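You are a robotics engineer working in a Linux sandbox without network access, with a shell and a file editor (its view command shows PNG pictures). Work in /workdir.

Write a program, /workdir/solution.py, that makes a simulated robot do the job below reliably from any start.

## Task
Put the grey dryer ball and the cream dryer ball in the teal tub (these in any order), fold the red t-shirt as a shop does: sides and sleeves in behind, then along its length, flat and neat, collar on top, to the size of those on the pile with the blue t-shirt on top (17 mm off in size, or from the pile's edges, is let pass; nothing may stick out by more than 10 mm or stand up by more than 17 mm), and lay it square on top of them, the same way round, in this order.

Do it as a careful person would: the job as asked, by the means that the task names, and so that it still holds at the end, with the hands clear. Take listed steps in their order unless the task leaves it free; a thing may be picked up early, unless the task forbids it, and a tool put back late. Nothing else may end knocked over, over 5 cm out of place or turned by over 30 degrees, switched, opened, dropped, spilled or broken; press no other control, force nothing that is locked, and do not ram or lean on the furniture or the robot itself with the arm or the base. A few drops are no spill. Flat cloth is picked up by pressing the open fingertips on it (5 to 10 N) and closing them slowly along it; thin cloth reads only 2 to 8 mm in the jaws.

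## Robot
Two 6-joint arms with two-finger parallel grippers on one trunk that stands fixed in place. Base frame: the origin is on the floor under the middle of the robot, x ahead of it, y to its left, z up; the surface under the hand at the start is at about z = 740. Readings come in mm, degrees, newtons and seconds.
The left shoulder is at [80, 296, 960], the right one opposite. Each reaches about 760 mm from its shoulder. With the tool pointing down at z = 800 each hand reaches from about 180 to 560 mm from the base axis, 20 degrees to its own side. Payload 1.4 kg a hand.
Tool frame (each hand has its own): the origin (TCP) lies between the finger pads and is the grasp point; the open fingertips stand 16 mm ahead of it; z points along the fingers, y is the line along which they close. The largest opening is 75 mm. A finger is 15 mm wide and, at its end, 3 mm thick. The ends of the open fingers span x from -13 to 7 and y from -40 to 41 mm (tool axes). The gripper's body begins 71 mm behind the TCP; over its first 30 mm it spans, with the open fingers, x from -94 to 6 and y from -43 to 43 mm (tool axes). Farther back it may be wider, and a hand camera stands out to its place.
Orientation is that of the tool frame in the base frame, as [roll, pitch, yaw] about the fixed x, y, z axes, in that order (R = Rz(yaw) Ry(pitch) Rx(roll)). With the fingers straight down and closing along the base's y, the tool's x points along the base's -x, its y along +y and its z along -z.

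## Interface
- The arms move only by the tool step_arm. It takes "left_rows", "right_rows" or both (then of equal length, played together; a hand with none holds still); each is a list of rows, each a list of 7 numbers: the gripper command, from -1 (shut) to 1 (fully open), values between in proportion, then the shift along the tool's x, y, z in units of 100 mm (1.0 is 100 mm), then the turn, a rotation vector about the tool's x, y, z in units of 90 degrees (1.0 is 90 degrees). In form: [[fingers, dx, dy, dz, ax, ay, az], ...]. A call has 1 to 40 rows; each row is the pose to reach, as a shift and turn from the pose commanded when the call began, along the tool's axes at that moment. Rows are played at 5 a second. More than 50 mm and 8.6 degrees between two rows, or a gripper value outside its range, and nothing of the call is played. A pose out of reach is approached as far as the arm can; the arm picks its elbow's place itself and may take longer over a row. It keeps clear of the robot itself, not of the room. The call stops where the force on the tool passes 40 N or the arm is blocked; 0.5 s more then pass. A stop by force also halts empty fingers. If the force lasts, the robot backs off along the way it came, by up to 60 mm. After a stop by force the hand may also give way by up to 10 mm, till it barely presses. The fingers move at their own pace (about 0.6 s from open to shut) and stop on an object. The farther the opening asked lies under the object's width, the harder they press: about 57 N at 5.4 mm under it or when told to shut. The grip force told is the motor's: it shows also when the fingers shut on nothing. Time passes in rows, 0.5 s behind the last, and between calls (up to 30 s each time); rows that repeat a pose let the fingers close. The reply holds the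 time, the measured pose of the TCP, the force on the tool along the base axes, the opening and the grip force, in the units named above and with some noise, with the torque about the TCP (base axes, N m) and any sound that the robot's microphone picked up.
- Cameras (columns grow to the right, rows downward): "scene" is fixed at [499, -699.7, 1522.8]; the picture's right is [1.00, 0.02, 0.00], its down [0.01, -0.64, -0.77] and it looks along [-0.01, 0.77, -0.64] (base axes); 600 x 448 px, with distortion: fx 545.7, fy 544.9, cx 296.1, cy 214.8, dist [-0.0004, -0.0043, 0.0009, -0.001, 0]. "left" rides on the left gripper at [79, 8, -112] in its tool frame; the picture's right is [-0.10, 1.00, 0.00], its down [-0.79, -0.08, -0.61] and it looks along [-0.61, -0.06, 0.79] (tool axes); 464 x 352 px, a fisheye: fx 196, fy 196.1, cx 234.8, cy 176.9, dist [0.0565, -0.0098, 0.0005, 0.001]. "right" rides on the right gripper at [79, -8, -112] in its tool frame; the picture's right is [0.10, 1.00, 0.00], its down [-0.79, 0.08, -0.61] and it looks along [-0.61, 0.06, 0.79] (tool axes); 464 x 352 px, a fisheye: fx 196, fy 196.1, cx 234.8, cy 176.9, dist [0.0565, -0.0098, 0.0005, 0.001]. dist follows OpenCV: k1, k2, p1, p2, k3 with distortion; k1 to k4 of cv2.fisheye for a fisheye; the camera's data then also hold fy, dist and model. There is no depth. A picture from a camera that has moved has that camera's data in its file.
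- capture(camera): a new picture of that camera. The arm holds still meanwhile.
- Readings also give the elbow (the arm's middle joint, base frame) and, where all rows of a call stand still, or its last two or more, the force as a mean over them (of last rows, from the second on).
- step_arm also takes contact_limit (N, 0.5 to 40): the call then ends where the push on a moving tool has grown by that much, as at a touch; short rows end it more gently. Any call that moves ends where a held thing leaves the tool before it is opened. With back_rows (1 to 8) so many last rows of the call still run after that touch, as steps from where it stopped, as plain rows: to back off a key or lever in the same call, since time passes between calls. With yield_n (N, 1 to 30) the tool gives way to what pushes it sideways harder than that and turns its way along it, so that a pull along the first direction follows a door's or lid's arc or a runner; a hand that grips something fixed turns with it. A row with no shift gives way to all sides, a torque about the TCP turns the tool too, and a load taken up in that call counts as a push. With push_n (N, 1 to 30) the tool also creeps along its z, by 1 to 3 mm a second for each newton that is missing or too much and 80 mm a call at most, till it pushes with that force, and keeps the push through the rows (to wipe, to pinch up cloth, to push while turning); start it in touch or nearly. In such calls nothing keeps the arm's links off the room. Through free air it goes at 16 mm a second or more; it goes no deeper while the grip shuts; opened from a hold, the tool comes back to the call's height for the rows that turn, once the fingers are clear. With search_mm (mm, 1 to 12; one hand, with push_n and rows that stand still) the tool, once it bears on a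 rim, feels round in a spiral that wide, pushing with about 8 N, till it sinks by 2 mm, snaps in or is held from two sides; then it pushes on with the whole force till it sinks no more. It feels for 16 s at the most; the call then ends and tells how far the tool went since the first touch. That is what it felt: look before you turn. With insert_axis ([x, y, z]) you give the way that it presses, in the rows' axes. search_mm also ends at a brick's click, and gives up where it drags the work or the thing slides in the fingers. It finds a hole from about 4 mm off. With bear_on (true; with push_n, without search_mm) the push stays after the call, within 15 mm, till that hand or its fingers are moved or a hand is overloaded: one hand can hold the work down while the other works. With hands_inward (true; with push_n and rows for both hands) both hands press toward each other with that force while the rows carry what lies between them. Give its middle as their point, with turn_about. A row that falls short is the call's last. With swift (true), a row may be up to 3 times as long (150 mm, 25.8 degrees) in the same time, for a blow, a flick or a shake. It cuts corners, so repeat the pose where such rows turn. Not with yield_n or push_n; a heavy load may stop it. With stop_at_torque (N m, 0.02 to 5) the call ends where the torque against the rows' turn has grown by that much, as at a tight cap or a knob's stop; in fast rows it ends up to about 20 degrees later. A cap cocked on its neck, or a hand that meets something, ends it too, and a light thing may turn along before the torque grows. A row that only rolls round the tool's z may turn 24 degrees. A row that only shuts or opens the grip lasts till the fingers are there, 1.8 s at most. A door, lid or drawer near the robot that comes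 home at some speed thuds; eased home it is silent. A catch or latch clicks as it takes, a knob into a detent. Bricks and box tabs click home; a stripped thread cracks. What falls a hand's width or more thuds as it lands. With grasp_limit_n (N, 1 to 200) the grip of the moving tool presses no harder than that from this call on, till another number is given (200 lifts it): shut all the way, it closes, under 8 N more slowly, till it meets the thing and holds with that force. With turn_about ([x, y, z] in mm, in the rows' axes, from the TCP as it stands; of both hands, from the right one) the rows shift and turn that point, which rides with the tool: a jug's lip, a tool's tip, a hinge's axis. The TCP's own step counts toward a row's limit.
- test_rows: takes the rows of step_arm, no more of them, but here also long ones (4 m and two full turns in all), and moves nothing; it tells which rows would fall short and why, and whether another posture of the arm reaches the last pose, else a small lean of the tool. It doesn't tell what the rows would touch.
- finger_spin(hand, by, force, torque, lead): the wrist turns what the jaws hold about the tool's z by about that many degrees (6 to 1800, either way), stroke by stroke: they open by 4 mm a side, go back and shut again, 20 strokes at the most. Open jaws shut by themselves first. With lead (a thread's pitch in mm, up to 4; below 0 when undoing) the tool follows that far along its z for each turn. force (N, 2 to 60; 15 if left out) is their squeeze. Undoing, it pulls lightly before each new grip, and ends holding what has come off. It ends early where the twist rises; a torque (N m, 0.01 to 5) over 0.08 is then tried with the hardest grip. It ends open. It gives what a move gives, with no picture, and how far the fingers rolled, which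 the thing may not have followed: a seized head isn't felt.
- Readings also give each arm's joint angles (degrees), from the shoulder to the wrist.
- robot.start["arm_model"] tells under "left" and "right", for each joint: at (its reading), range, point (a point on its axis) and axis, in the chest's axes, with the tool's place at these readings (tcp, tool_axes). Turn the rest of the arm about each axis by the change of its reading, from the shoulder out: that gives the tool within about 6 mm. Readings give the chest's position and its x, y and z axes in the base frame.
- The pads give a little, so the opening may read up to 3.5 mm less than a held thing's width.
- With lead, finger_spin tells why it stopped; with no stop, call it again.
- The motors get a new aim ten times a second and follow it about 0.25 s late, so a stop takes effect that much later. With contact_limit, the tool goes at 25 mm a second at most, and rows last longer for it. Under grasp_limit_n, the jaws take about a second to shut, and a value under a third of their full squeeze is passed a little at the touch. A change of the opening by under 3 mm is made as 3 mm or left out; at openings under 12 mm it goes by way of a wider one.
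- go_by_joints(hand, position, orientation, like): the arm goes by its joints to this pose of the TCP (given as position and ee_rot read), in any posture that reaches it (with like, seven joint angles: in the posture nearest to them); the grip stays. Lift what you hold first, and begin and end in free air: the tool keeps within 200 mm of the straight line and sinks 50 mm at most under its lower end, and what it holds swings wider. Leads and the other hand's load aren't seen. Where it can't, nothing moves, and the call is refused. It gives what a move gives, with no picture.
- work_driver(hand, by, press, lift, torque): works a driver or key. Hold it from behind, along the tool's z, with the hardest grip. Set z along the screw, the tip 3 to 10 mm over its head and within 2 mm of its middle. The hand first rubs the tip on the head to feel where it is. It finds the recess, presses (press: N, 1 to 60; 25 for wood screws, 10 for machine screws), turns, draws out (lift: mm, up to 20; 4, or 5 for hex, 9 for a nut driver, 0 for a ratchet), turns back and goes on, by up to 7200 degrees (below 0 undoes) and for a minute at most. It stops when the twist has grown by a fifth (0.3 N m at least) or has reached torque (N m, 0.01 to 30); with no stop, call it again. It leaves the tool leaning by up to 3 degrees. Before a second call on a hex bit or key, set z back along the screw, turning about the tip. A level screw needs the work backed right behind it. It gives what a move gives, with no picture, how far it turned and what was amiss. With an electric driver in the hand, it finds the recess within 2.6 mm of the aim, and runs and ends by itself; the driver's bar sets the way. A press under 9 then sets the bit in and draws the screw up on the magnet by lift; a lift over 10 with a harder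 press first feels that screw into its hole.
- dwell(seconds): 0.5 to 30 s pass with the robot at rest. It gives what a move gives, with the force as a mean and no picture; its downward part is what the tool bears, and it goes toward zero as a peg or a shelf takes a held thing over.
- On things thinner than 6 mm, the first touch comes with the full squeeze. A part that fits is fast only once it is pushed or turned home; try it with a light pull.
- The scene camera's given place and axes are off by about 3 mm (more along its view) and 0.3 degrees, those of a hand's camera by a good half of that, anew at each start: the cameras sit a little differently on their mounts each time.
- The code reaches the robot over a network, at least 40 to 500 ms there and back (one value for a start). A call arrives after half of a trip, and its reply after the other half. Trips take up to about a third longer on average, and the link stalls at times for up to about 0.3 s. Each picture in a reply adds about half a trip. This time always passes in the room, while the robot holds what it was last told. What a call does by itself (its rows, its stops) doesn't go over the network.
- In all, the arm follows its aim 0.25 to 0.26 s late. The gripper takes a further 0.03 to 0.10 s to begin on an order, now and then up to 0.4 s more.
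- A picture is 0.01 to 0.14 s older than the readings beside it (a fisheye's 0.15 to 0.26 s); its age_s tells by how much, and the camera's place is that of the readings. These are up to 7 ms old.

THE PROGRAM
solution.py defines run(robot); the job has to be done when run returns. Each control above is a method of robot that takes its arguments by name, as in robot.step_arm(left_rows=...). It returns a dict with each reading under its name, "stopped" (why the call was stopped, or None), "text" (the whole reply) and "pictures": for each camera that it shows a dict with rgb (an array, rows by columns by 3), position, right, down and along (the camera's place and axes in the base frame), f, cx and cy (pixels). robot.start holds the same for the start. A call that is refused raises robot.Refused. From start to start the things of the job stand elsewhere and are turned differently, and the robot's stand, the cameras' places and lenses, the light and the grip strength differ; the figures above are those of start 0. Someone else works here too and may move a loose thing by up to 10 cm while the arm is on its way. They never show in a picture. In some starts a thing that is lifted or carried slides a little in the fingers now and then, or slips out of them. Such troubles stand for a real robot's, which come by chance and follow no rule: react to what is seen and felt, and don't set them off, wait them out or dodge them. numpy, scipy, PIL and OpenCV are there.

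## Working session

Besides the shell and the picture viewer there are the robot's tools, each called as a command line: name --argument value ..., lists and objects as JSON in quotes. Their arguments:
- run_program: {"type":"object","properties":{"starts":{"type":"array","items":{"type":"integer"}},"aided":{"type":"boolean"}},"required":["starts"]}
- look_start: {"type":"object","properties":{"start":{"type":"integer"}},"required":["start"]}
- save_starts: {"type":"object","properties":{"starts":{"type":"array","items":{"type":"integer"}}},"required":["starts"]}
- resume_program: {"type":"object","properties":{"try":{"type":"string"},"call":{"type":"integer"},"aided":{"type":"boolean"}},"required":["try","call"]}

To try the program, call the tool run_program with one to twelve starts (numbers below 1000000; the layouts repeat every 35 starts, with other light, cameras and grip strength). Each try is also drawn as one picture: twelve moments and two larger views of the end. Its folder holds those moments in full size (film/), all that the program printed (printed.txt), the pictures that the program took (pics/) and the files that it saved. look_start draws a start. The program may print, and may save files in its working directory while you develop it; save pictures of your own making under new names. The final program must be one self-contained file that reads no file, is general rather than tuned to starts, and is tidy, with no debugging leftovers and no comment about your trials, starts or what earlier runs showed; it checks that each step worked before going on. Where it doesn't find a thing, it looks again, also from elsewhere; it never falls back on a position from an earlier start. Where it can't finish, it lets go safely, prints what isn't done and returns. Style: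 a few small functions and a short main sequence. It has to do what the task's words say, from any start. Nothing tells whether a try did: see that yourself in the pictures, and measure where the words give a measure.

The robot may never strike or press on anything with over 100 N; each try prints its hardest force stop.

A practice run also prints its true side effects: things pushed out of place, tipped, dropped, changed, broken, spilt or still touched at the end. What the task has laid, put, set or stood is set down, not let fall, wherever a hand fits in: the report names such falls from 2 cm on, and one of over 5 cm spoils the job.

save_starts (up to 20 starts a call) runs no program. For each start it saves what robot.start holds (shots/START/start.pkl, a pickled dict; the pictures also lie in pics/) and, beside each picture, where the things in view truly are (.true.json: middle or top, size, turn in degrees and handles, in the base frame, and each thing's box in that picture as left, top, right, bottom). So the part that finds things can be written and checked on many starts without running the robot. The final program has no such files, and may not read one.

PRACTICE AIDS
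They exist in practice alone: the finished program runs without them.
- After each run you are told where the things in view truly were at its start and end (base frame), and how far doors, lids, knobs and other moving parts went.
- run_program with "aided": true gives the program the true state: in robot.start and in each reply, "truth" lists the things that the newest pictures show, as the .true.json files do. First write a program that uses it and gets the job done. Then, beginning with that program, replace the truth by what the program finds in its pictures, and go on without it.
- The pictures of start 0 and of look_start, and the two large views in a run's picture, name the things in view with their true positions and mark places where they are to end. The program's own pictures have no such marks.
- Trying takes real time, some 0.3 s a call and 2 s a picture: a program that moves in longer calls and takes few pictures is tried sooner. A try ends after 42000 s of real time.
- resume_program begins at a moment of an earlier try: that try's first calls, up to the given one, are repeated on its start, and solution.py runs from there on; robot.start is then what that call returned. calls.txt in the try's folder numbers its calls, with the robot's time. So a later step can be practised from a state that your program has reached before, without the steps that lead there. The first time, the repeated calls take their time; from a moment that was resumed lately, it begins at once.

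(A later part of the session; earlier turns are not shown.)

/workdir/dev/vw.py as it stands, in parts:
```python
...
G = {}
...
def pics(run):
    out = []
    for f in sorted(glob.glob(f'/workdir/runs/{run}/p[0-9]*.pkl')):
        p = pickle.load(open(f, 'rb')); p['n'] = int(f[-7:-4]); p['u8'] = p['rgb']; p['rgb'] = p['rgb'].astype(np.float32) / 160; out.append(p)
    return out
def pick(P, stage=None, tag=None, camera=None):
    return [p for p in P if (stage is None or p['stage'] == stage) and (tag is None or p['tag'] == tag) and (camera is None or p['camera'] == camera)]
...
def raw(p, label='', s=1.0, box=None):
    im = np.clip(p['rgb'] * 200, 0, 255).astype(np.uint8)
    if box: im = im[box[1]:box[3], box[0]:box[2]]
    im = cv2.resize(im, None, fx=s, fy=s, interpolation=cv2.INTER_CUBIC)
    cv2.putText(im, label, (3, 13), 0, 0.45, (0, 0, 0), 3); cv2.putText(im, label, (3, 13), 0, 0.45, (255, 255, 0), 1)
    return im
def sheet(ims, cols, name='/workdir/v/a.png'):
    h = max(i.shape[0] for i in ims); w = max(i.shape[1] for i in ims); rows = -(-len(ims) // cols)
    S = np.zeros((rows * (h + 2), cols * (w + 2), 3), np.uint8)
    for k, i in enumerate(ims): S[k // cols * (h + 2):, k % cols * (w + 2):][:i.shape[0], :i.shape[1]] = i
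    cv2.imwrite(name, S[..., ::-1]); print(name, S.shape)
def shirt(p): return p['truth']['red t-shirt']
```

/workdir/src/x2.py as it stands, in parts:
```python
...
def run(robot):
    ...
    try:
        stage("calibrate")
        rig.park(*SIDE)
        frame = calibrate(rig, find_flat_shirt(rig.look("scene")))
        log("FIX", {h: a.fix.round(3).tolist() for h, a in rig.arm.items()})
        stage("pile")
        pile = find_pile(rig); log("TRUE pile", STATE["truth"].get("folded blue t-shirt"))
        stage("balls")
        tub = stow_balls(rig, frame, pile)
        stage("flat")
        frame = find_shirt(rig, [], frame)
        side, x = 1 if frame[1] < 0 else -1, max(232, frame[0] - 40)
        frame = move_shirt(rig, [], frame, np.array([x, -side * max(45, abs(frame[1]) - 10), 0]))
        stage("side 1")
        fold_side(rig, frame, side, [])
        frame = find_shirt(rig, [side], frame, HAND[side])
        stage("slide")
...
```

```bash
cd /workdir; for s in 42 41 36 55 68 62 35 52; do echo "== $s"; grep -E "pinch/play|held|^== (side|length|draw)|local" runs/011_start$s/log.txt | cut -c1-150 | sed 's/pinch.play//' ; done | grep -v "^$" | head -230
```

```text
== 42
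== side 1 [167.0|585]
  local right [-2.2 -5.1  0. ] 176
  local left [-0.7 -7.6  0. ] 110
[175.8|626]  r at [ 576.4 -174.7  746.8] err [-0.   2.7  5.8] rot [ 0.2  0.1 -0.2] F [2.1 1.3 7.6] w 30.0
[175.8|626]  l at [257.2 -99.4 743.8] err [ 3.7 -0.4  2.8] rot [-0.2 -0.6  0.2] F [ 3.7 -3.8  7. ] w 30.0
[177.5|691]  r at [ 577.1 -151.3  746.6] err [1.4 8.4 5.6] rot [ 1.6 -0.2  0.6] F [-5.6 -3.9  6.3] w 1.9
[177.5|691]  l at [256.4 -83.2 744.1] err [-0.3  1.2  3.1] rot [ 0.4 -0.6 -0.6] F [ 1.4 -4.9  5.4] w 1.9
  held {'right': array([ 337.1, -233.3]), 'left': array([  19.7, -143. ])}
== side 2 [207.0|1243]
  local left [ 1.2 -2.5  0. ] 178
  local right [-0.9 -3.8  0. ] 156
[214.5|1292]  l at [564.1 210.3 743.4] err [-0.9  3.2  2.4] rot [0.1 0.3 0.2] F [2.6 0.5 4.1] w 30.2
[214.5|1292]  r at [246.9 106.2 747.2] err [1.5 5.2 6.2] rot [ 0.7 -0.6 -0.1] F [0.9 2.6 6.3] w 29.7
[216.2|1384]  l at [564.4 189.5 743.1] err [-0.3 -5.9  2.1] rot [-1.2 -0.  -0.5] F [-6.8  2.2  5.4] w 1.6
[216.2|1384]  r at [247.2  92.1 746.9] err [-0.2  0.9  5.9] rot [ 0.2 -0.2 -0.1] F [-1.1  1.   6.7] w 0.0
  held {'left': array([336.2, 239.2])}
  local right [-0.6 -3.   0. ] 152
[219.3|1541]  r at [249.2 104.6 746.6] err [3.4 2.7 5.6] rot [ 0.7 -0.8 -0.2] F [-2.8 -4.2 10.1] w 30.2
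[221.0|1631]  r at [250.4  91.5 746.8] err [0.6 1.9 5.8] rot [ 0.5 -0.1 -0. ] F [-2.2  0.   8.6] w 1.9
  held {'left': array([336.2, 239.2]), 'right': array([ 19.5, 145.1])}
== length [247.7|2004]
  local left [-3.8  8.8  0. ] 170
  local right [-8.   6.2  0. ] 144
[254.1|2060]  l at [652.7  78.8 747.7] err [0.8 1.6 6.7] rot [ 0.3 -0.3  0.1] F [-7.6  1.9  8.8] w 30.0
[254.1|2060]  r at [647.7 -82.5 750.8] err [2.3 0.5 9.8] rot [ 0.5 -0.2 -0.2] F [-1.2  0.2  6.3] w 30.0
[255.8|2135]  l at [648.1  64.1 748.3] err [ 3.8 -2.2  7.3] rot [-0.9 -0.8 -0.2] F [5.3 0.2 6. ] w 3.2
[255.8|2135]  r at [642.2 -65.8 751.2] err [ 4.3  5.3 10.2] rot [ 1.2 -0.8  0.9] F [ 5.2 -0.8  5.4] w 1.9
  held {'left': array([410.2,  67.7]), 'right': array([413.8, -67.1])}
== draw [336.9|3382]
  local right [-4.4 -0.4  0. ] 84
[341.3|3412]  r at [ 488.9 -293.8  743.6] err [-1.5 -0.7  2.6] rot [-0.3  0.   0. ] F [-1.8  0.5  9.2] w 35.6
[343.0|3458]  r at [ 513.4 -291.7  744.9] err [6.6 0.6 3.9] rot [ 0.4 -1.7 -0.1] F [-5.8 -0.4  5.7] w 3.8
  held {'right': array([28.4, -0.6])}
== 41
== side 1 [195.1|657]
  local right [3.6 1.  0. ] 144
  local left [-0.4  1.2  0. ] 158
[203.8|714]  r at [ 560.5 -208.4  744.3] err [0.4 1.5 3.3] rot [ 0.2  0.1 -0.1] F [0.7 0.4 8. ] w 30.2
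[203.8|714]  l at [ 241.5 -103.3  743.8] err [ 2.1 -0.5  2.8] rot [-0.2 -1.  -0.2] F [-3.4  6.7  8.1] w 30.3
[205.7|821]  r at [ 560.8 -187.7  744.9] err [-0.3  5.7  3.9] rot [1.1 0.2 0. ] F [-3.3 -2.7  6.2] w 2.0
[205.7|821]  l at [243.4 -86.6 743.9] err [1.3 1.7 2.9] rot [ 0.6 -0.7 -0.1] F [ 2.  -4.8  5.1] w 3.0
  held {'right': array([ 337.3, -234.4]), 'left': array([  18.2, -142.9])}
== side 2 [234.9|1319]
  local left [ 0.8 -3.3  0. ] 180
  local right [ 0.7 -6.9  0. ] 150
[243.9|1388]  l at [565.7 205.1 743.9] err [-0.4  0.4  2.9] rot [-0.3  0.2 -0.1] F [ 9.2 -0.1  6.6] w 30.0
[243.9|1388]  r at [250.8  98.1 746.7] err [2.3 1.7 5.7] rot [ 0.4 -0.7  0.1] F [ 0.3 -0.5  9.2] w 29.6
[245.8|1492]  l at [565.6 184.  743.8] err [-0.5 -6.1  2.8] rot [-1.3 -0.  -0.3] F [-5.8  4.1  5.7] w 1.8
[245.8|1492]  r at [250.   80.  747.1] err [-1.3 -3.   6.1] rot [-0.7  0.1  0.5] F [2.2 5.3 6.7] w 0.0
  held {'left': array([336.6, 236.4])}
  local right [-0.  -9.9  0. ] 148
[249.8|1685]  r at [248.2  92.5 746.2] err [ 0.5 -0.8  5.2] rot [ 0.1 -0.2  0.2] F [-1.5  0.7  9.3] w 29.9
[251.8|1771]  r at [247.   74.4 746.7] err [-1.8 -3.1  5.7] rot [-0.5  0.   0.5] F [1.  4.7 7.3] w 2.0
  held {'left': array([336.6, 236.4]), 'right': array([ 16.4, 141.7])}
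== length [279.9|2135]
  local left [-4.7  5.7  0. ] 164
  local right [0.  8.7 0. ] 152
[287.8|2185]  l at [652.6  76.3 748.8] err [-0.4  0.5  7.8] rot [-0.4  0.1  0. ] F [-1.7  0.1  7.3] w 30.2
[287.8|2185]  r at [660.2 -75.  749.8] err [ 1.3 -0.3  8.8] rot [ 0.4 -0.2 -0.3] F [8.7 1.1 6.5] w 30.4
[289.7|2266]  l at [646.7  59.4 748.8] err [ 3.  -4.9  7.8] rot [-1.4 -0.4 -0.7] F [3.4 1.2 6. ] w 3.2
[289.7|2266]  r at [650.3 -61.9 750.2] err [2.  4.  9.2] rot [ 1.6 -0.3  0.6] F [ 7.  -0.7  6.1] w 2.2
  held {'left': array([409.5,  66.9]), 'right': array([414.5, -66.1])}
== draw [370.1|3340]
  local right [-4.8 -0.5  0. ] 64
[374.9|3367]  r at [ 488.7 -343.8  744.1] err [-1.  -0.6  3.1] rot [-0.3  0.3  0.4] F [-2.  -0.3 10.3] w 36.3
[376.8|3417]  r at [ 511.3 -342.6  745.7] err [ 4.7 -0.7  4.7] rot [ 0.4 -1.2 -0.2] F [-6.1 -0.6  6.9] w 4.2
  held {'right': array([29. , -0.5])}
== 36
== side 1 [158.1|567]
  local right [0.7 1.1 0. ] 160
  local left [0.6 3.8 0. ] 152
[164.7|603]  r at [ 555.8 -206.2  742.8] err [-2.9  2.3  1.8] rot [0.4 0.3 0. ] F [-7.  -1.7  7. ] w 30.4
[164.7|603]  l at [244.3 -99.8 742.5] err [ 1.6 -3.4  1.5] rot [-0.1 -0.6  0. ] F [-3.4  5.6  6.6] w 30.0
[166.3|660]  r at [ 555.7 -182.8  743.2] err [-0.8  8.4  2.2] rot [1.8 0.3 0.2] F [-6.  -3.4  4.9] w 2.3
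[166.3|660]  l at [245.7 -82.5 743.2] err [0.7 2.3 2.2] rot [ 0.5 -0.3 -0.3] F [ 3.  -6.1  6. ] w 0.0
  held {'right': array([ 334. , -233.8])}
  local left [2.7 3.7 0. ] 94
[168.9|796]  l at [248.  -97.2 742.4] err [ 3.3 -0.7  1.4] rot [-0.2 -0.8 -0. ] F [-3.7  4.6  7.7] w 30.0
[170.6|893]  l at [248.6 -82.  742.8] err [-0.2  0.3  1.8] rot [ 0.7 -0.4 -0.1] F [ 1.6 -5.8  7.1] w 2.0
  held {'right': array([ 334. , -233.8]), 'left': array([  19.3, -143. ])}
== side 2 [196.8|1372]
  local left [-0.2 -5.6  0. ] 176
  local right [ 3.4 -4.3  0. ] 150
[203.4|1426]  l at [561.7 203.6 743.1] err [-2.  -0.2  2.1] rot [-0.2  0.4  0.1] F [-0.4  0.9  7.1] w 29.6
[203.4|1426]  r at [250.2 100.5 747.2] err [0.3 0.6 6.2] rot [ 0.2 -0.2  0.2] F [-1.6 -1.4  7.8] w 30.4
[205.0|1509]  l at [561.6 181.8 743.2] err [-0.7 -6.7  2.2] rot [-1.3  0.1 -0.1] F [-2.8  1.6  4.8] w 1.6
[205.0|1509]  r at [249.4  85.4 747.9] err [-1.3 -0.1  6.9] rot [-0.3  0.2  0.4] F [3.8 7.8 5.5] w 2.7
  held {'left': array([335. , 235.9]), 'right': array([ 16.3, 143.1])}
== length [231.0|1891]
  local left [-3.6  3.3  0. ] 164
  local right [-8.   8.2  0. ] 110
[236.7|1942]  l at [658.2  73.7 748.6] err [0.7 0.3 7.6] rot [-0.3 -0.3  0.4] F [ 3.6 -0.9  6.6] w 30.4
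[236.7|1942]  r at [651.4 -75.1 749. ] err [-0.6  1.   8. ] rot [ 0.2  0.2 -0.2] F [-10.3  -4.2   8.1] w 30.0
[238.3|2016]  l at [650.3  57.5 748.6] err [ 1.6 -4.7  7.6] rot [-1.3 -0.4 -0.6] F [5.5 0.  4.8] w 3.5
[238.3|2016]  r at [643.3 -60.7 749.9] err [3.3 4.7 8.9] rot [ 1.4 -0.4  0.8] F [ 6.3 -0.4  5.3] w 2.0
  held {'left': array([411.1,  67.1]), 'right': array([412.1, -65.4])}
== draw [300.1|3067]
  local right [0.4 0.  0. ] 86
[304.7|3116]  r at [ 437.9 -334.9  741. ] err [-3.3 -1.6  0. ] rot [0.1 0.4 0.1] F [ 2.  -0.5  8.3] w 28.1
[306.3|3191]  r at [ 453.9 -334.2  742.4] err [ 2.  -0.2  1.4] rot [ 0.3 -0.7  0. ] F [-4.1  0.3  4.7] w 6.2
  held {'right': array([18.6, -1.4])}
== 55
== side 1 [175.2|653]
  local left [-1.5 -4.5  0. ] 176
  local right [-1.5 -4.2  0. ] 154
[182.2|703]  l at [559.9 203.8 742.4] err [-0.4  0.7  1.4] rot [-0.4  0.2 -0. ] F [2.8 0.2 6.5] w 30.4
[182.2|703]  r at [245.  102.3 746.8] err [2.5 2.7 5.8] rot [ 0.6 -0.8 -0.1] F [-2.2 -2.5  8.8] w 30.6
[183.9|797]  l at [559.5 184.5 742.8] err [-0.9 -4.3  1.8] rot [-1.5  0.4 -0.1] F [-5.4  2.9  5.2] w 1.7
[183.9|797]  r at [245.2  84.9 747.2] err [-0.3 -2.4  6.2] rot [-0.5 -0.1  0.3] F [1.2 4.4 6.5] w 0.0
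  held {'left': array([336.7, 236.8])}
  local right [-1.6 -3.3  0. ] 156
[187.0|960]  r at [244.8 103.5 746.6] err [2.4 3.1 5.6] rot [ 0.7 -0.9  0. ] F [ 2.5  4.1 10.3] w 30.0
[188.6|1062]  r at [245.6  89.8 746.9] err [0.3 1.2 5.9] rot [ 0.2 -0.6  0.4] F [1.8 5.1 7.2] w 0.0
  held {'left': array([336.7, 236.8])}
  local right [-2.1 -2.4  0. ] 96
[191.7|1220]  r at [242.8 102.5 746.4] err [0.9 1.2 5.4] rot [ 0.2 -0.7 -0. ] F [ 1.6  1.6 10. ] w 30.0
[193.4|1292]  r at [244.   88.6 746.7] err [0.8 1.1 5.7] rot [-0.1 -0.9  0.2] F [1.  5.1 9.3] w 2.1
  held {'left': array([336.7, 236.8]), 'right': array([ 17. , 143.7])}
== side 2 [220.3|1670]
  local right [1.4 3.5 0. ] 180
  local left [3.1 1.7 0. ] 154
[227.4|1715]  r at [ 567.7 -208.1  744. ] err [-1.4  1.   3. ] rot [ 0.2  0.2 -0.1] F [-9.8 -2.6  6.6] w 30.2
[227.4|1715]  l at [ 254.9 -106.1  745.7] err [ 1.5 -0.   4.7] rot [-0.  -0.5  0. ] F [ 0.1 -0.8  7.3] w 30.0
[229.1|1786]  r at [ 568.6 -187.4  744.4] err [0.3 5.7 3.4] rot [ 1.6 -0.1  0.3] F [-8.6 -3.   4.4] w 1.5
[229.1|1786]  l at [254.2 -89.2 746.2] err [-1.2  1.8  5.2] rot [ 0.4 -0.  -0.5] F [ 1.9 -4.9  5.8] w 1.9
  held {'right': array([ 335.6, -235.1]), 'left': array([  17.5, -142.5])}
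== length [256.2|2119]
  local left [-5.  -8.5  0. ] 140
  local right [-5.7 -7.1  0. ] 166
[262.2|2167]  l at [652.2  76.8 748.1] err [-0.   1.8  7.1] rot [-0.1  0.4  0.4] F [-1.3  0.6  7.4] w 30.0
[262.2|2167]  r at [651.2 -76.3 749.6] err [-1.   0.5  8.6] rot [-0.  -0.1 -0.1] F [2.8 1.8 7.5] w 30.6
[263.9|2236]  l at [642.5  64.1 748.6] err [ 2.2 -3.6  7.6] rot [-1.4 -0.5 -0.8] F [5.8 0.6 6. ] w 2.7
[263.9|2236]  r at [643.6 -60.8 750. ] err [2.4 4.4 9. ] rot [ 1.5 -0.6  0.6] F [5.5 0.3 5.6] w 2.3
  held {'left': array([413.1,  67.7]), 'right': array([410. , -66.7])}
== draw [324.6|3259]
  local right [-0.3 -0.   0. ] 66
[329.4|3292]  r at [ 435.8 -400.7  744.1] err [-1.5 -1.2  3.1] rot [-0.3  0.4  0.1] F [0.5 0.5 8.1] w 35.5
[331.0|3354]  r at [ 458.9 -400.3  743.9] err [ 5.1 -0.6  2.9] rot [ 0.1 -1.1 -0. ] F [-5.5  0.5  5.9] w 5.1
  held {'right': array([28.4, -1.1])}
== 68
== side 1 [185.3|636]
  local left [ 2.3 -4.2  0. ] 178
  local right [ 1.4 -2.5  0. ] 154
[193.4|690]  l at [570.3 205.8 745.3] err [-1.9  0.3  4.3] rot [-0.5  0.3  0.1] F [-1.2  1.2  6.2] w 30.1
[193.4|690]  r at [254.  107.8 748.1] err [1.6 1.2 7.1] rot [-0.1 -0.6 -0.1] F [0.7 1.8 8.9] w 30.4
[195.2|791]  l at [571.6 185.8 745.4] err [ 1.  -5.   4.4] rot [-1.8 -0.1 -0.3] F [-5.8  2.7  6.3] w 1.3
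[195.2|791]  r at [253.9  93.4 748.6] err [-0.4  0.6  7.6] rot [-0.1 -0.4  0.3] F [1.5 5.6 7.9] w 2.6
  held {'left': array([335.2, 236.4]), 'right': array([ 17.6, 143.7])}
== side 2 [223.6|1324]
  local right [-0.7  2.3  0. ] 180
  local left [-0.7  4.   0. ] 154
[231.5|1378]  r at [ 560.3 -208.3  745. ] err [-2.1  1.8  4. ] rot [ 0.2  0.1 -0. ] F [5.6 1.3 7.6] w 30.1
[231.5|1378]  l at [ 249.7 -101.6  746.4] err [ 3.5 -2.1  5.4] rot [-0.4 -0.8  0.2] F [ 2.7 -3.3  7.6] w 29.8
[233.3|1469]  r at [ 560.4 -187.1  745.2] err [-0.6  6.3  4.2] rot [1.4 0.2 0.3] F [-5.5 -2.6  5.9] w 2.6
[233.3|1469]  l at [249.5 -83.1 746.6] err [-0.9  3.5  5.6] rot [ 0.6  0.1 -0.3] F [ 0.8 -4.9  5.3] w 0.0
  held {'right': array([ 334.8, -234.3])}
  local left [-0.1  5.4  0. ] 150
[236.7|1637]  l at [250.4 -99.  745.9] err [ 3.5 -1.   4.9] rot [-0.5 -0.5  0.1] F [-4.9  6.8 10.7] w 30.1
[238.4|1714]  l at [251.5 -84.8 746.5] err [ 0.4 -0.8  5.5] rot [-0.4 -0.2 -0.4] F [ 2.8 -7.8  7.1] w 1.9
  held {'right': array([ 334.8, -234.3]), 'left': array([  19.5, -143.3])}
== length [266.6|2091]
  local left [ -2.1 -12.9   0. ] 146
  local right [-5.3 -8.1  0. ] 162
[273.7|2141]  l at [656.3  74.7 750.8] err [ 2.9 -0.7  9.8] rot [-0.5  0.1  0.1] F [-1.5  1.3  7.9] w 30.4
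[273.7|2141]  r at [656.6 -73.5 750.9] err [1.6 0.6 9.9] rot [-0.3 -0.4 -0. ] F [-2.7 -0.1  7.5] w 30.4
[275.5|2215]  l at [650.2  61.6 751.4] err [ 5.2 -3.2 10.4] rot [-1.8 -0.8 -0.6] F [6.5 0.3 6. ] w 2.6
[275.5|2215]  r at [649.6 -57.3 751.6] err [ 3.2  5.3 10.6] rot [ 1.4 -1.2  0.6] F [6.3 0.9 4.1] w 2.6
  held {'left': array([415.5,  65.8]), 'right': array([412.7, -66.6])}
== draw [341.4|3259]
  local right [ 1.7 -0.   0. ] 84
[345.8|3294]  r at [ 550.5 -426.4  743.2] err [-1.1 -1.6  2.2] rot [-0.4  0.4  0.2] F [-6.8  3.5  9. ] w 35.8
[347.6|3349]  r at [ 572.6 -427.9  744.9] err [ 4.1 -1.4  3.9] rot [ 0.  -0.5  0.1] F [-8.6  1.8  6.3] w 7.4
  held {'right': array([28.9, -1.7])}
== 62
== side 1 [175.0|616]
  local left [-4.2  6.6  0. ] 178
  local right [0.9 3.9 0. ] 152
[183.8|659]  l at [571.4 187.  742.6] err [-1.3 -0.2  1.6] rot [-0.2  0.4  0.3] F [ 3.8 -0.6  7.4] w 29.9
[183.8|659]  r at [254.2 105.7 745.3] err [1.  1.3 4.3] rot [ 0.  -0.4 -0. ] F [ 0.7 -0.4  8.5] w 30.4
[185.4|745]  l at [570.8 166.3 742.6] err [ 0.1 -5.6  1.6] rot [-1.7  0.2  0. ] F [-5.7  3.8  6.3] w 1.8
[185.4|745]  r at [252.3  89.4 745.6] err [-1.2 -1.2  4.6] rot [-0.2  0.5  0. ] F [1.8 4.6 7.2] w 2.5
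  held {'left': array([335.7, 235.7]), 'right': array([ 16.9, 143.8])}
== side 2 [213.4|1247]
  local right [-2.   1.5  0. ] 138
  local left [3.3 2.6 0. ] 136
[220.4|1300]  r at [ 548.4 -211.9  741.5] err [-1.4  1.9  0.5] rot [ 0.2  0.3 -0. ] F [-1.5 -1.3  7.8] w 29.4
[220.4|1300]  l at [244.7 -96.3 745.4] err [ 2.3 -2.   4.4] rot [-0.  -0.   0.5] F [-4.3  5.7  7.9] w 30.1
[222.0|1375]  r at [ 548.3 -192.1  742.1] err [-1.3  4.8  1.1] rot [ 1.5  0.3 -0.2] F [-5.8 -3.1  7.1] w 1.8
[222.0|1375]  l at [245.  -81.1 746.3] err [-0.8  0.2  5.3] rot [0.7 0.8 0.2] F [ 2.4 -4.3  7.2] w 0.0
  held {'right': array([ 335.5, -234.2])}
  local left [2.1 0.5 0. ] 126
  TEXT  ["left hand out of reach, approached as far as the arm can: row 4 (row 4: the arm would meet the robot's body; short by 6.0 mm and 1
[224.8|1509]  l at [ 243.3 -101.3  745.8] err [ 2.2 -4.8  4.8] rot [-0.4  0.1  0.7] F [-1.5  0.2  6.9] w 30.1
  TEXT  ["left hand out of reach, approached as far as the arm can: row 1 (row 1: the arm would meet the robot's body; short by 40.0 mm and 
[226.1|1575]  l at [242.7 -99.8 745.8] err [ -1.8 -13.5   4.8] rot [-0.1  0.1  0.5] F [-0.2  0.7  7.9] w 22.1
  held {'right': array([ 335.5, -234.2]), 'left': array([  18.6, -147.1])}
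== length [254.0|1998]
  local left [-7.3 -8.6  0. ] 146
  local right [-14.  -10.8   0. ] 160
[259.9|2046]  l at [662.7  89.2 747.1] err [7.7 5.5 6.1] rot [ 0.6 -2.4  0. ] F [-10.2   4.2  11.7] w 30.4
[259.9|2046]  r at [654.8 -73.3 747.3] err [-1.   2.2  6.3] rot [ 0.  -0.  -0.1] F [-1.5 -0.6  7.8] w 30.6
[261.6|2122]  l at [659.7  78.3 746.7] err [6.9 0.2 5.7] rot [-0.6 -1.9 -0.9] F [2.1 1.8 9.8] w 0.0
[261.6|2122]  r at [649.1 -56.5 748. ] err [3.6 5.  7. ] rot [ 1.7 -0.7  0.6] F [ 5.6 -0.8  6.3] w 2.5
  held {'right': array([409. , -64.2])}
  local left [ 0.3 -9.   0. ] 152
[264.9|2269]  l at [672.9  90.4 746.5] err [10.3  7.1  5.5] rot [ 0.4 -2.4  0.4] F [ 1.5  1.2 10.5] w 29.9
[266.6|2344]  l at [668.5  77.1 746.4] err [ 5.5 -2.   5.4] rot [-0.7 -1.4 -1.1] F [ 6.5 -0.5  9. ] w 0.0
  held {'right': array([409. , -64.2])}
  local left [ 5.9 -9.8  0. ] 154
[270.1|2514]  l at [675.1  87.4 745.4] err [6.8 4.9 4.4] rot [ 0.8 -1.7  0.2] F [-7.   2.7 13.7] w 29.9
[271.8|2578]  l at [669.3  74.7 745.5] err [ 4.2 -1.5  4.5] rot [-0.9 -1.4 -0.9] F [ 3.2  0.3 11.3] w 0.0
  held {'right': array([409. , -64.2])}
== 35
== side 1 [160.7|627]
  local right [4.9 7.5 0. ] 174
  local left [ 1.3 -0.4  0. ] 154
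[167.9|682]  r at [ 577.6 -174.6  744.7] err [-0.2 -0.4  3.7] rot [0.4 0.2 0.1] F [ 1.  -1.   7.2] w 30.2
[167.9|682]  l at [256.5 -81.6 746.9] err [1.1 0.1 5.9] rot [-0.1 -0.6  0. ] F [0.2 0.4 7.8] w 29.9
[169.5|772]  r at [ 579.  -152.6  745. ] err [1.1 6.9 4. ] rot [ 1.5 -0.3  0.4] F [-4.9 -3.1  6.1] w 1.9
[169.5|772]  l at [256.  -63.7 747. ] err [-0.8  3.   6. ] rot [ 0.9  0.3 -0.4] F [ 3.4 -5.4  6.4] w 2.1
  held {'right': array([ 336.8, -236.4]), 'left': array([  17.1, -142.4])}
== side 2 [197.2|1280]
  local left [-1.1 -7.8  0. ] 174
  local right [ 4.7 -9.8  0. ] 142
[204.3|1323]  l at [560.2 201.7 743.6] err [-2.  -0.1  2.6] rot [-0.4  0.4 -0.1] F [ 4.5 -1.2  6.8] w 29.4
[204.3|1323]  r at [253.3  90.1 746.1] err [0.3 2.1 5.1] rot [ 0.4 -0.5  0.1] F [-2.4 -1.7  8.9] w 30.1
[206.0|1401]  l at [560.1 180.1 743.7] err [-0.9 -6.5  2.7] rot [-1.5  0.3 -0.1] F [-6.3  3.3  5.1] w 1.9
[206.0|1401]  r at [254.   76.7 746. ] err [-0.2  1.5  5. ] rot [ 0.4 -0.1  0. ] F [0.3 3.9 5.6] w 2.2
  held {'left': array([334.9, 236. ]), 'right': array([ 16.5, 144.6])}
```

```bash
cd /workdir; grep -A14 "== length" runs/011_start62/log.txt | cut -c1-160; grep FIX runs/011_start62/log.txt; cat > tmp/t3.py <<'E'
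import sys, glob, numpy as np, os, re
sys.path.insert(0,'/workdir/dev')
from vw import *
np.set_printoptions(precision=1, suppress=True, linewidth=200)
Arm=G['Arm']
for d in sorted(glob.glob('/workdir/runs/011*')):
    P = pics(os.path.basename(d))
    for p in pick(P,'length','pinch'):
        tip,R,_,_=G['chain'](p['camera'],p['q'])
        print(d[-2:], p['camera'], p['q'], 'cam', p['position'])
P = pics('011_start62')
sheet([raw(dict(p,rgb=p['whole']/160.), p['camera']) for p in pick(P,'length','pinch')],2)
E
python tmp/t3.py
```

```text
== length [254.0|1998]
  swing left 46 40.00000000000001
  swing right 34 42.0
[258.0|2008] travel/play l at [659.8  99.1 806.2] err [ -2.6   6.8 -14.8] rot [ 1.7 -0.6  0. ] F [-10.3   3.8   0.5] w 30.4
[258.0|2008] travel/play r at [669.3 -66.  817.2] err [-0.6 -1.3 -3.8] rot [-0.3  0.4 -0.3] F [-6.3 -3.  -0.1] w 30.6
  pic 45 left pinch length
  local left [-7.3 -8.6  0. ] 146
  pic 46 right pinch length
  local right [-14.  -10.8   0. ] 160
[259.9|2046] pinch/play l at [662.7  89.2 747.1] err [7.7 5.5 6.1] rot [ 0.6 -2.4  0. ] F [-10.2   4.2  11.7] w 30.4
[259.9|2046] pinch/play r at [654.8 -73.3 747.3] err [-1.   2.2  6.3] rot [ 0.  -0.  -0.1] F [-1.5 -0.6  7.8] w 30.6
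[261.6|2122] pinch/play l at [659.7  78.3 746.7] err [6.9 0.2 5.7] rot [-0.6 -1.9 -0.9] F [2.1 1.8 9.8] w 0.0
[261.6|2122] pinch/play r at [649.1 -56.5 748. ] err [3.6 5.  7. ] rot [ 1.7 -0.7  0.6] F [ 5.6 -0.8  6.3] w 2.5
  held {'right': array([409. , -64.2])}
[263.0|2186] travel/play l at [659.5  97.6 798.3] err [ -2.9   5.3 -22.7] rot [ 2.  -0.  -0.1] F [-0.4 -0.4 -3. ] w 29.9
FIX {'left': [0.979, 0.009, 0.194, 0.953, -0.819, -3.72, 4.071, 0.566, 0.387, -0.628, 0.917, 0.556, -0.299, -0.501, -0.128], 'right': [-0.138, 0.476, 0.37, 0.469, -0.133, 0.548, 4.843, -1.096, 4.743, 1.351, -0.071, -1.132, 0.128, -0.347, 0.002]}
35 left [-18.2  65.9  43.4  29.5 -15.8  20.8] cam [559.1 175.2 864.7]
35 right [ 15.6  66.9  42.   35.9  16.5 -16. ] cam [ 541.7 -188.8  862.7]
36 left [-17.8  66.8  42.8  31.2 -14.3  17.4] cam [551.2 171.1 861.5]
36 right [ 17.2  68.2  38.3  36.4  18.6 -25.3] cam [ 570.7 -196.5  864.7]
41 left [-17.8  67.6  40.9  33.4 -12.8  15.6] cam [544.2 163.7 865.7]
41 right [ 15.7  67.5  40.1  36.3  24.1 -28.6] cam [ 575.7 -203.3  865. ]
42 left [-17.9  66.4  42.7  33.4 -11.7   7. ] cam [535.  159.1 865.3]
42 right [ 16.6  69.1  39.3  36.9  13.7 -15.1] cam [ 547.6 -189.1  864. ]
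52 left [-15.7  66.3  42.7  34.5 -17.7  20.1] cam [550.8 187.3 867. ]
52 right [ 18.9  67.4  41.6  32.   11.8 -15.5] cam [ 547.2 -167.9  861.7]
55 left [-15.1  65.   44.   33.4 -24.1  29.4] cam [573.5 206.3 867.1]
55 right [ 17.6  66.8  41.8  32.   16.7 -19. ] cam [ 553.3 -174.8  863.7]
57 left [-17.8  64.1  45.1  32.6 -12.4  18. ] cam [549.7 185.2 871.7]
57 right [ 17.7  68.3  38.6  32.7  24.5 -32.8] cam [ 596.7 -191.9  853.2]
62 left [-16.8  64.1  49.3  28.  -13.9  25.2] cam [557.2 199.4 854.7]
62 right [ 18.7  67.4  41.5  29.4  13.  -15.4] cam [ 557.9 -162.9  858.6]
62 left [-16.9  65.6  47.9  28.6 -13.9  25.2] cam [557.5 198.2 848.6]
62 left [-17.2  66.   46.7  29.6 -14.1  25.3] cam [558.6 195.8 850.6]
68 left [-15.6  67.3  41.5  34.6 -19.6  26.9] cam [563.7 206.6 862.1]
68 right [ 17.7  66.7  41.9  31.8  16.5 -16.5] cam [ 556.1 -174.8  865.2]
69 left [-15.9  69.3  43.8  32.  -21.9  19.3] cam [553.6 187.7 831.3]
69 right [ 18.2  67.5  43.1  30.5  18.4 -27.1] cam [ 578.5 -193.9  849.7]
/workdir/v/a.png (708, 932, 3)
```

View /workdir/v/a.png

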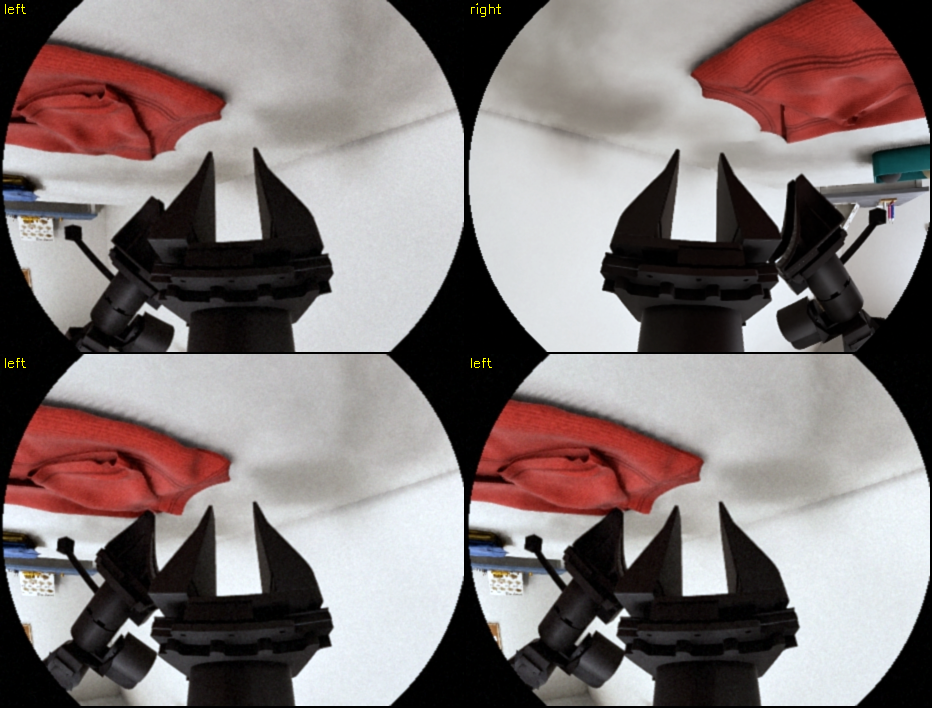

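```bash
cd /workdir; cat > tmp/t4.py <<'E'
import sys, glob, numpy as np, os, re
sys.path.insert(0,'/workdir/dev')
from vw import *
ims=[]
for s in '41 36 69 68'.split():
    P = pics('011_start'+s)
    for p in pick(P,'draw','draw_onto')+pick(P,'end'):
        if p['camera']=='scene':
            c=G['project'](p, np.array(shirt(p)['centre'])).astype(int); y0=min(c[1]-60,448-110)
            ims.append(raw(p,s,3.0,(c[0]-70,y0,c[0]+70,y0+110)))
        else: ims.append(raw(dict(p,rgb=p['whole']/160.), s,0.92))
sheet(ims,4)
E
python tmp/t4.py
```

```text
/workdir/v/a.png (1328, 1716, 3)
```

View /workdir/v/a.png

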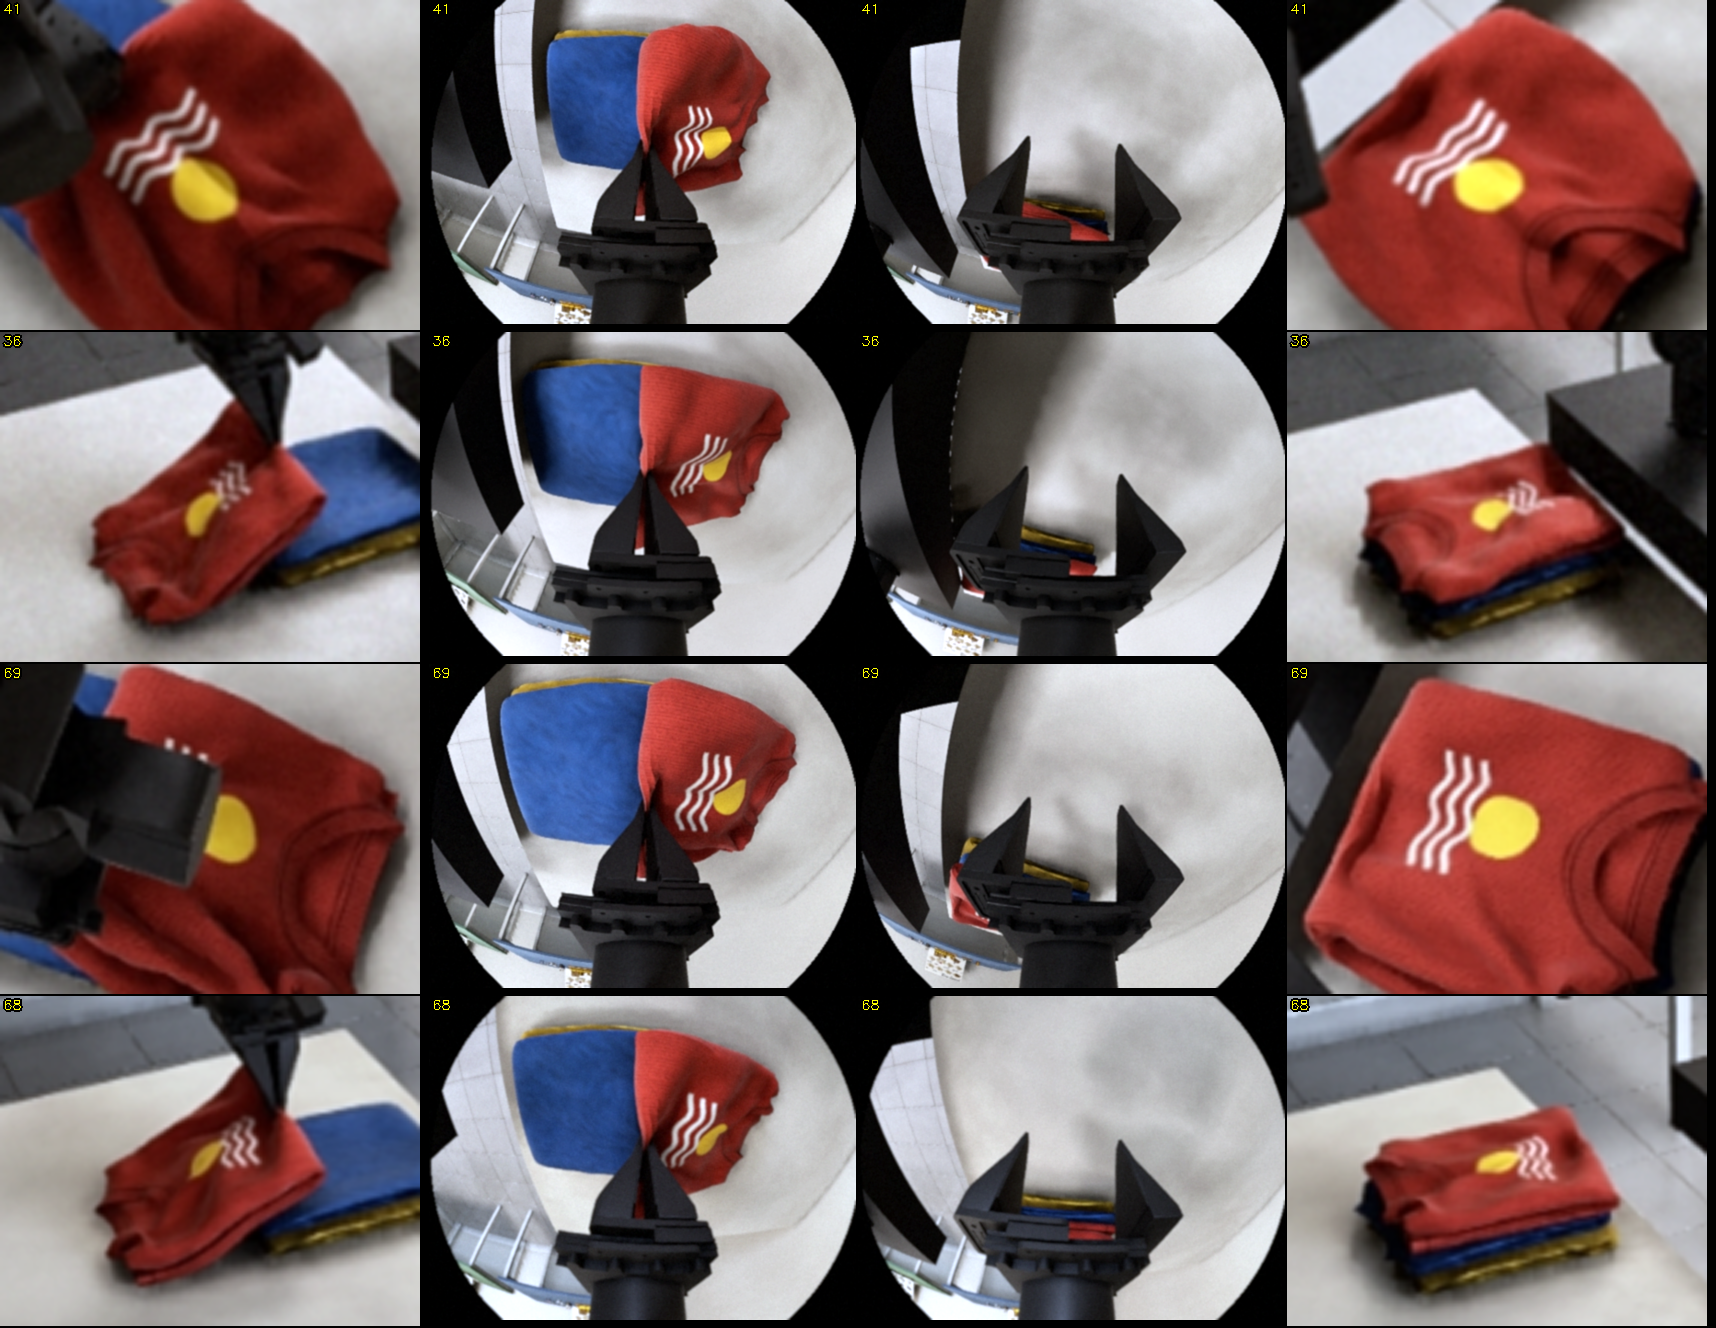

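```bash
cd /workdir; grep -E "flat" runs/011_start*/log.txt | grep -v "==" | grep -v pic| cut -c1-100; grep -E "ball|shape|^==" runs/011_start49/log.txt | grep -v play | head -70 | cut -c1-100; cat > tmp/t5.py <<'E'
import sys, glob, numpy as np, os, re
sys.path.insert(0,'/workdir/dev')
from vw import *
P = pics('011_start64'); ims=[raw(P[0],'64')]
m=(G['tint'](P[0]['rgb'],'red')>0); ims.append(np.repeat(m[...,None],3,2).astype(np.uint8)*255)
P = pics('011_start49')
c=pick(P,'balls','stow_balls')
ims+= [raw(p,str(p['n']),1.27) for p in c[1:5]]
sheet(ims,2)
E
python tmp/t5.py
```

```text
runs/011_start35/log.txt:  flat [269.5  77.7  -0.2] 1482
runs/011_start35/log.txt:TRUTH flat {'centre': [506.0, 80.0, 742.0], 'corners': [[274.0, -87.0, 742.
runs/011_start35/log.txt:TRUTH flat {'centre': [476.0, 75.0, 742.0], 'corners': [[244.0, -89.0, 742.
runs/011_start36/log.txt:  flat [176.2  31.5  -0.3] 1466
runs/011_start36/log.txt:TRUTH flat {'centre': [406.0, 30.0, 742.0], 'corners': [[174.0, -137.0, 742
runs/011_start36/log.txt:TRUTH flat {'centre': [466.0, 48.0, 742.0], 'corners': [[569.0, -208.0, 742
runs/011_start41/log.txt:  flat [220.7  26.7  -0.4] 1454
runs/011_start41/log.txt:TRUTH flat {'centre': [456.0, 30.0, 742.0], 'corners': [[224.0, -137.0, 742
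runs/011_start41/log.txt:TRUTH flat {'centre': [464.0, 48.0, 742.0], 'corners': [[569.0, -207.0, 742
runs/011_start42/log.txt:  flat [219.4  78.5  -0.1] 1476
runs/011_start42/log.txt:TRUTH flat {'centre': [456.0, 80.0, 742.0], 'corners': [[225.0, -87.0, 742.
runs/011_start42/log.txt:TRUTH flat {'centre': [465.0, 70.0, 742.0], 'corners': [[240.0, -103.0, 742
runs/011_start49/log.txt:  flat [ 270.  -115.2    0.2] 1190
runs/011_start52/log.txt:  flat [219.4 -69.3  -0.3] 1480
runs/011_start52/log.txt:TRUTH flat {'centre': [456.0, -70.0, 742.0], 'corners': [[224.0, -237.0, 74
runs/011_start52/log.txt:TRUTH flat {'centre': [466.0, -59.0, 742.0], 'corners': [[570.0, -316.0, 74
runs/011_start55/log.txt:  flat [166.5 -23.   -0.4] 1252
runs/011_start55/log.txt:TRUTH flat {'centre': [406.0, -20.0, 742.0], 'corners': [[174.0, -187.0, 74
runs/011_start55/log.txt:TRUTH flat {'centre': [467.0, -49.0, 742.0], 'corners': [[241.0, -222.0, 74
runs/011_start57/log.txt:  flat [223.3 -74.5   0.1] 1480
runs/011_start57/log.txt:TRUTH flat {'centre': [456.0, -70.0, 742.0], 'corners': [[224.0, -237.0, 74
runs/011_start57/log.txt:TRUTH flat {'centre': [462.0, -62.0, 742.0], 'corners': [[568.0, -318.0, 74
runs/011_start62/log.txt:  flat [223.6 -76.9   0.2] 1128
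runs/011_start62/log.txt:TRUTH flat {'centre': [456.0, -70.0, 742.0], 'corners': [[224.0, -237.0, 74
runs/011_start62/log.txt:TRUTH flat {'centre': [462.0, -61.0, 742.0], 'corners': [[566.0, -318.0, 74
runs/011_start64/log.txt:  flat [ 179.7 -117.     0.2] 572
runs/011_start68/log.txt:  flat [271.6 -23.   -0.1] 1472
runs/011_start68/log.txt:TRUTH flat {'centre': [506.0, -20.0, 742.0], 'corners': [[274.0, -187.0, 74
runs/011_start68/log.txt:TRUTH flat {'centre': [473.0, -48.0, 742.0], 'corners': [[244.0, -218.0, 74
runs/011_start69/log.txt:  flat [224.5  71.6   0.2] 1462
runs/011_start69/log.txt:TRUTH flat {'centre': [456.0, 80.0, 742.0], 'corners': [[224.0, -87.0, 742.
runs/011_start69/log.txt:TRUTH flat {'centre': [462.0, 71.0, 742.0], 'corners': [[239.0, -102.0, 742
== calibrate [0.0|1]
== pile [48.3|153]
  shape blue [ 400.  -498.1    7.9] 174
  shape blue [ 395.3 -503.9   10.9] 214
  shape blue [ 388.2 -495.3    8.4] 682
== balls [65.9|198]
  pic 22 scene views balls
  shape teal [516.5 244.5  -1. ] 218
  pic 23 left locate balls
  shape teal [521.6 234.    0.4] 468
  pic 24 left stow_balls balls
  pic 25 scene views balls
  ball [ 657.  -450.5  765.5] 0.75
  pic 26 right take_ball balls
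  ball [ 656.5 -462.5  765.5] 0.86
  pic 27 left take_ball balls
  ball [421.  -77.7 765.5] 0.99
  pic 28 left put_in_tub balls
  shape teal [506.1 233.4  -0.5] 278
  pic 29 left put_in_tub balls
  shape teal [520.9 232.4  -0.1] 318
  pic 30 left locate balls
  shape teal [519.  233.5   0.2] 476
  pic 31 left stow_balls balls
  ball [559.  238.5 765.5] 0.99
  pic 32 scene views balls
  ball [380.  144.  765.5] 0.77
  pic 33 left take_ball balls
  ball [351.5  95.  765.5] 0.53
  pic 34 right views balls
  ball [382.5 136.  765.5] 0.84
  pic 35 left take_ball balls
  ball [358.   92.  765.5] 0.48
  pic 36 right views balls
  ball [636.5 551.  765.5] 0.41
  pic 37 right views balls
  ball [ 755.5 -430.   765.5] 0.43
  pic 38 right views balls
  ball [693.  -22.  765.5] 0.36
  pic 39 right views balls
  ball [382.  134.  765.5] 0.84
  pic 40 left take_ball balls
  ball [353.   92.5 765.5] 0.49
  pic 41 left views balls
  ball [698.5  14.  765.5] 0.54
  pic 42 left views balls
  ball [387.  139.5 765.5] 0.73
  pic 43 left take_ball balls
  ball [351.5  93.  765.5] 0.5
  pic 44 left views balls
  ball [384.  139.5 765.5] 0.76
  pic 45 left take_ball balls
  ball [356.5  92.  765.5] 0.5
  pic 46 left views balls
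  ball [407.5 259.  765.5] 0.42
  pic 47 left views balls
  ball [ 211.  -626.   765.5] 0.47
  pic 48 left locate balls
  shape teal [521.8 234.9   0.2] 488
  pic 49 left stow_balls balls
  ball [559.8 240.9 765.5] 0.98
  pic 50 scene views balls
  ball [380.  144.  765.5] 0.76
  pic 51 left take_ball balls
  ball [348.5  93.5 765.5] 0.53
  pic 52 right views balls
  ball [383.5 137.  765.5] 0.87
  pic 53 left take_ball balls
  ball [354.   92.5 765.5] 0.52
  pic 54 right views balls
/workdir/v/a.png (1350, 1204, 3)
```

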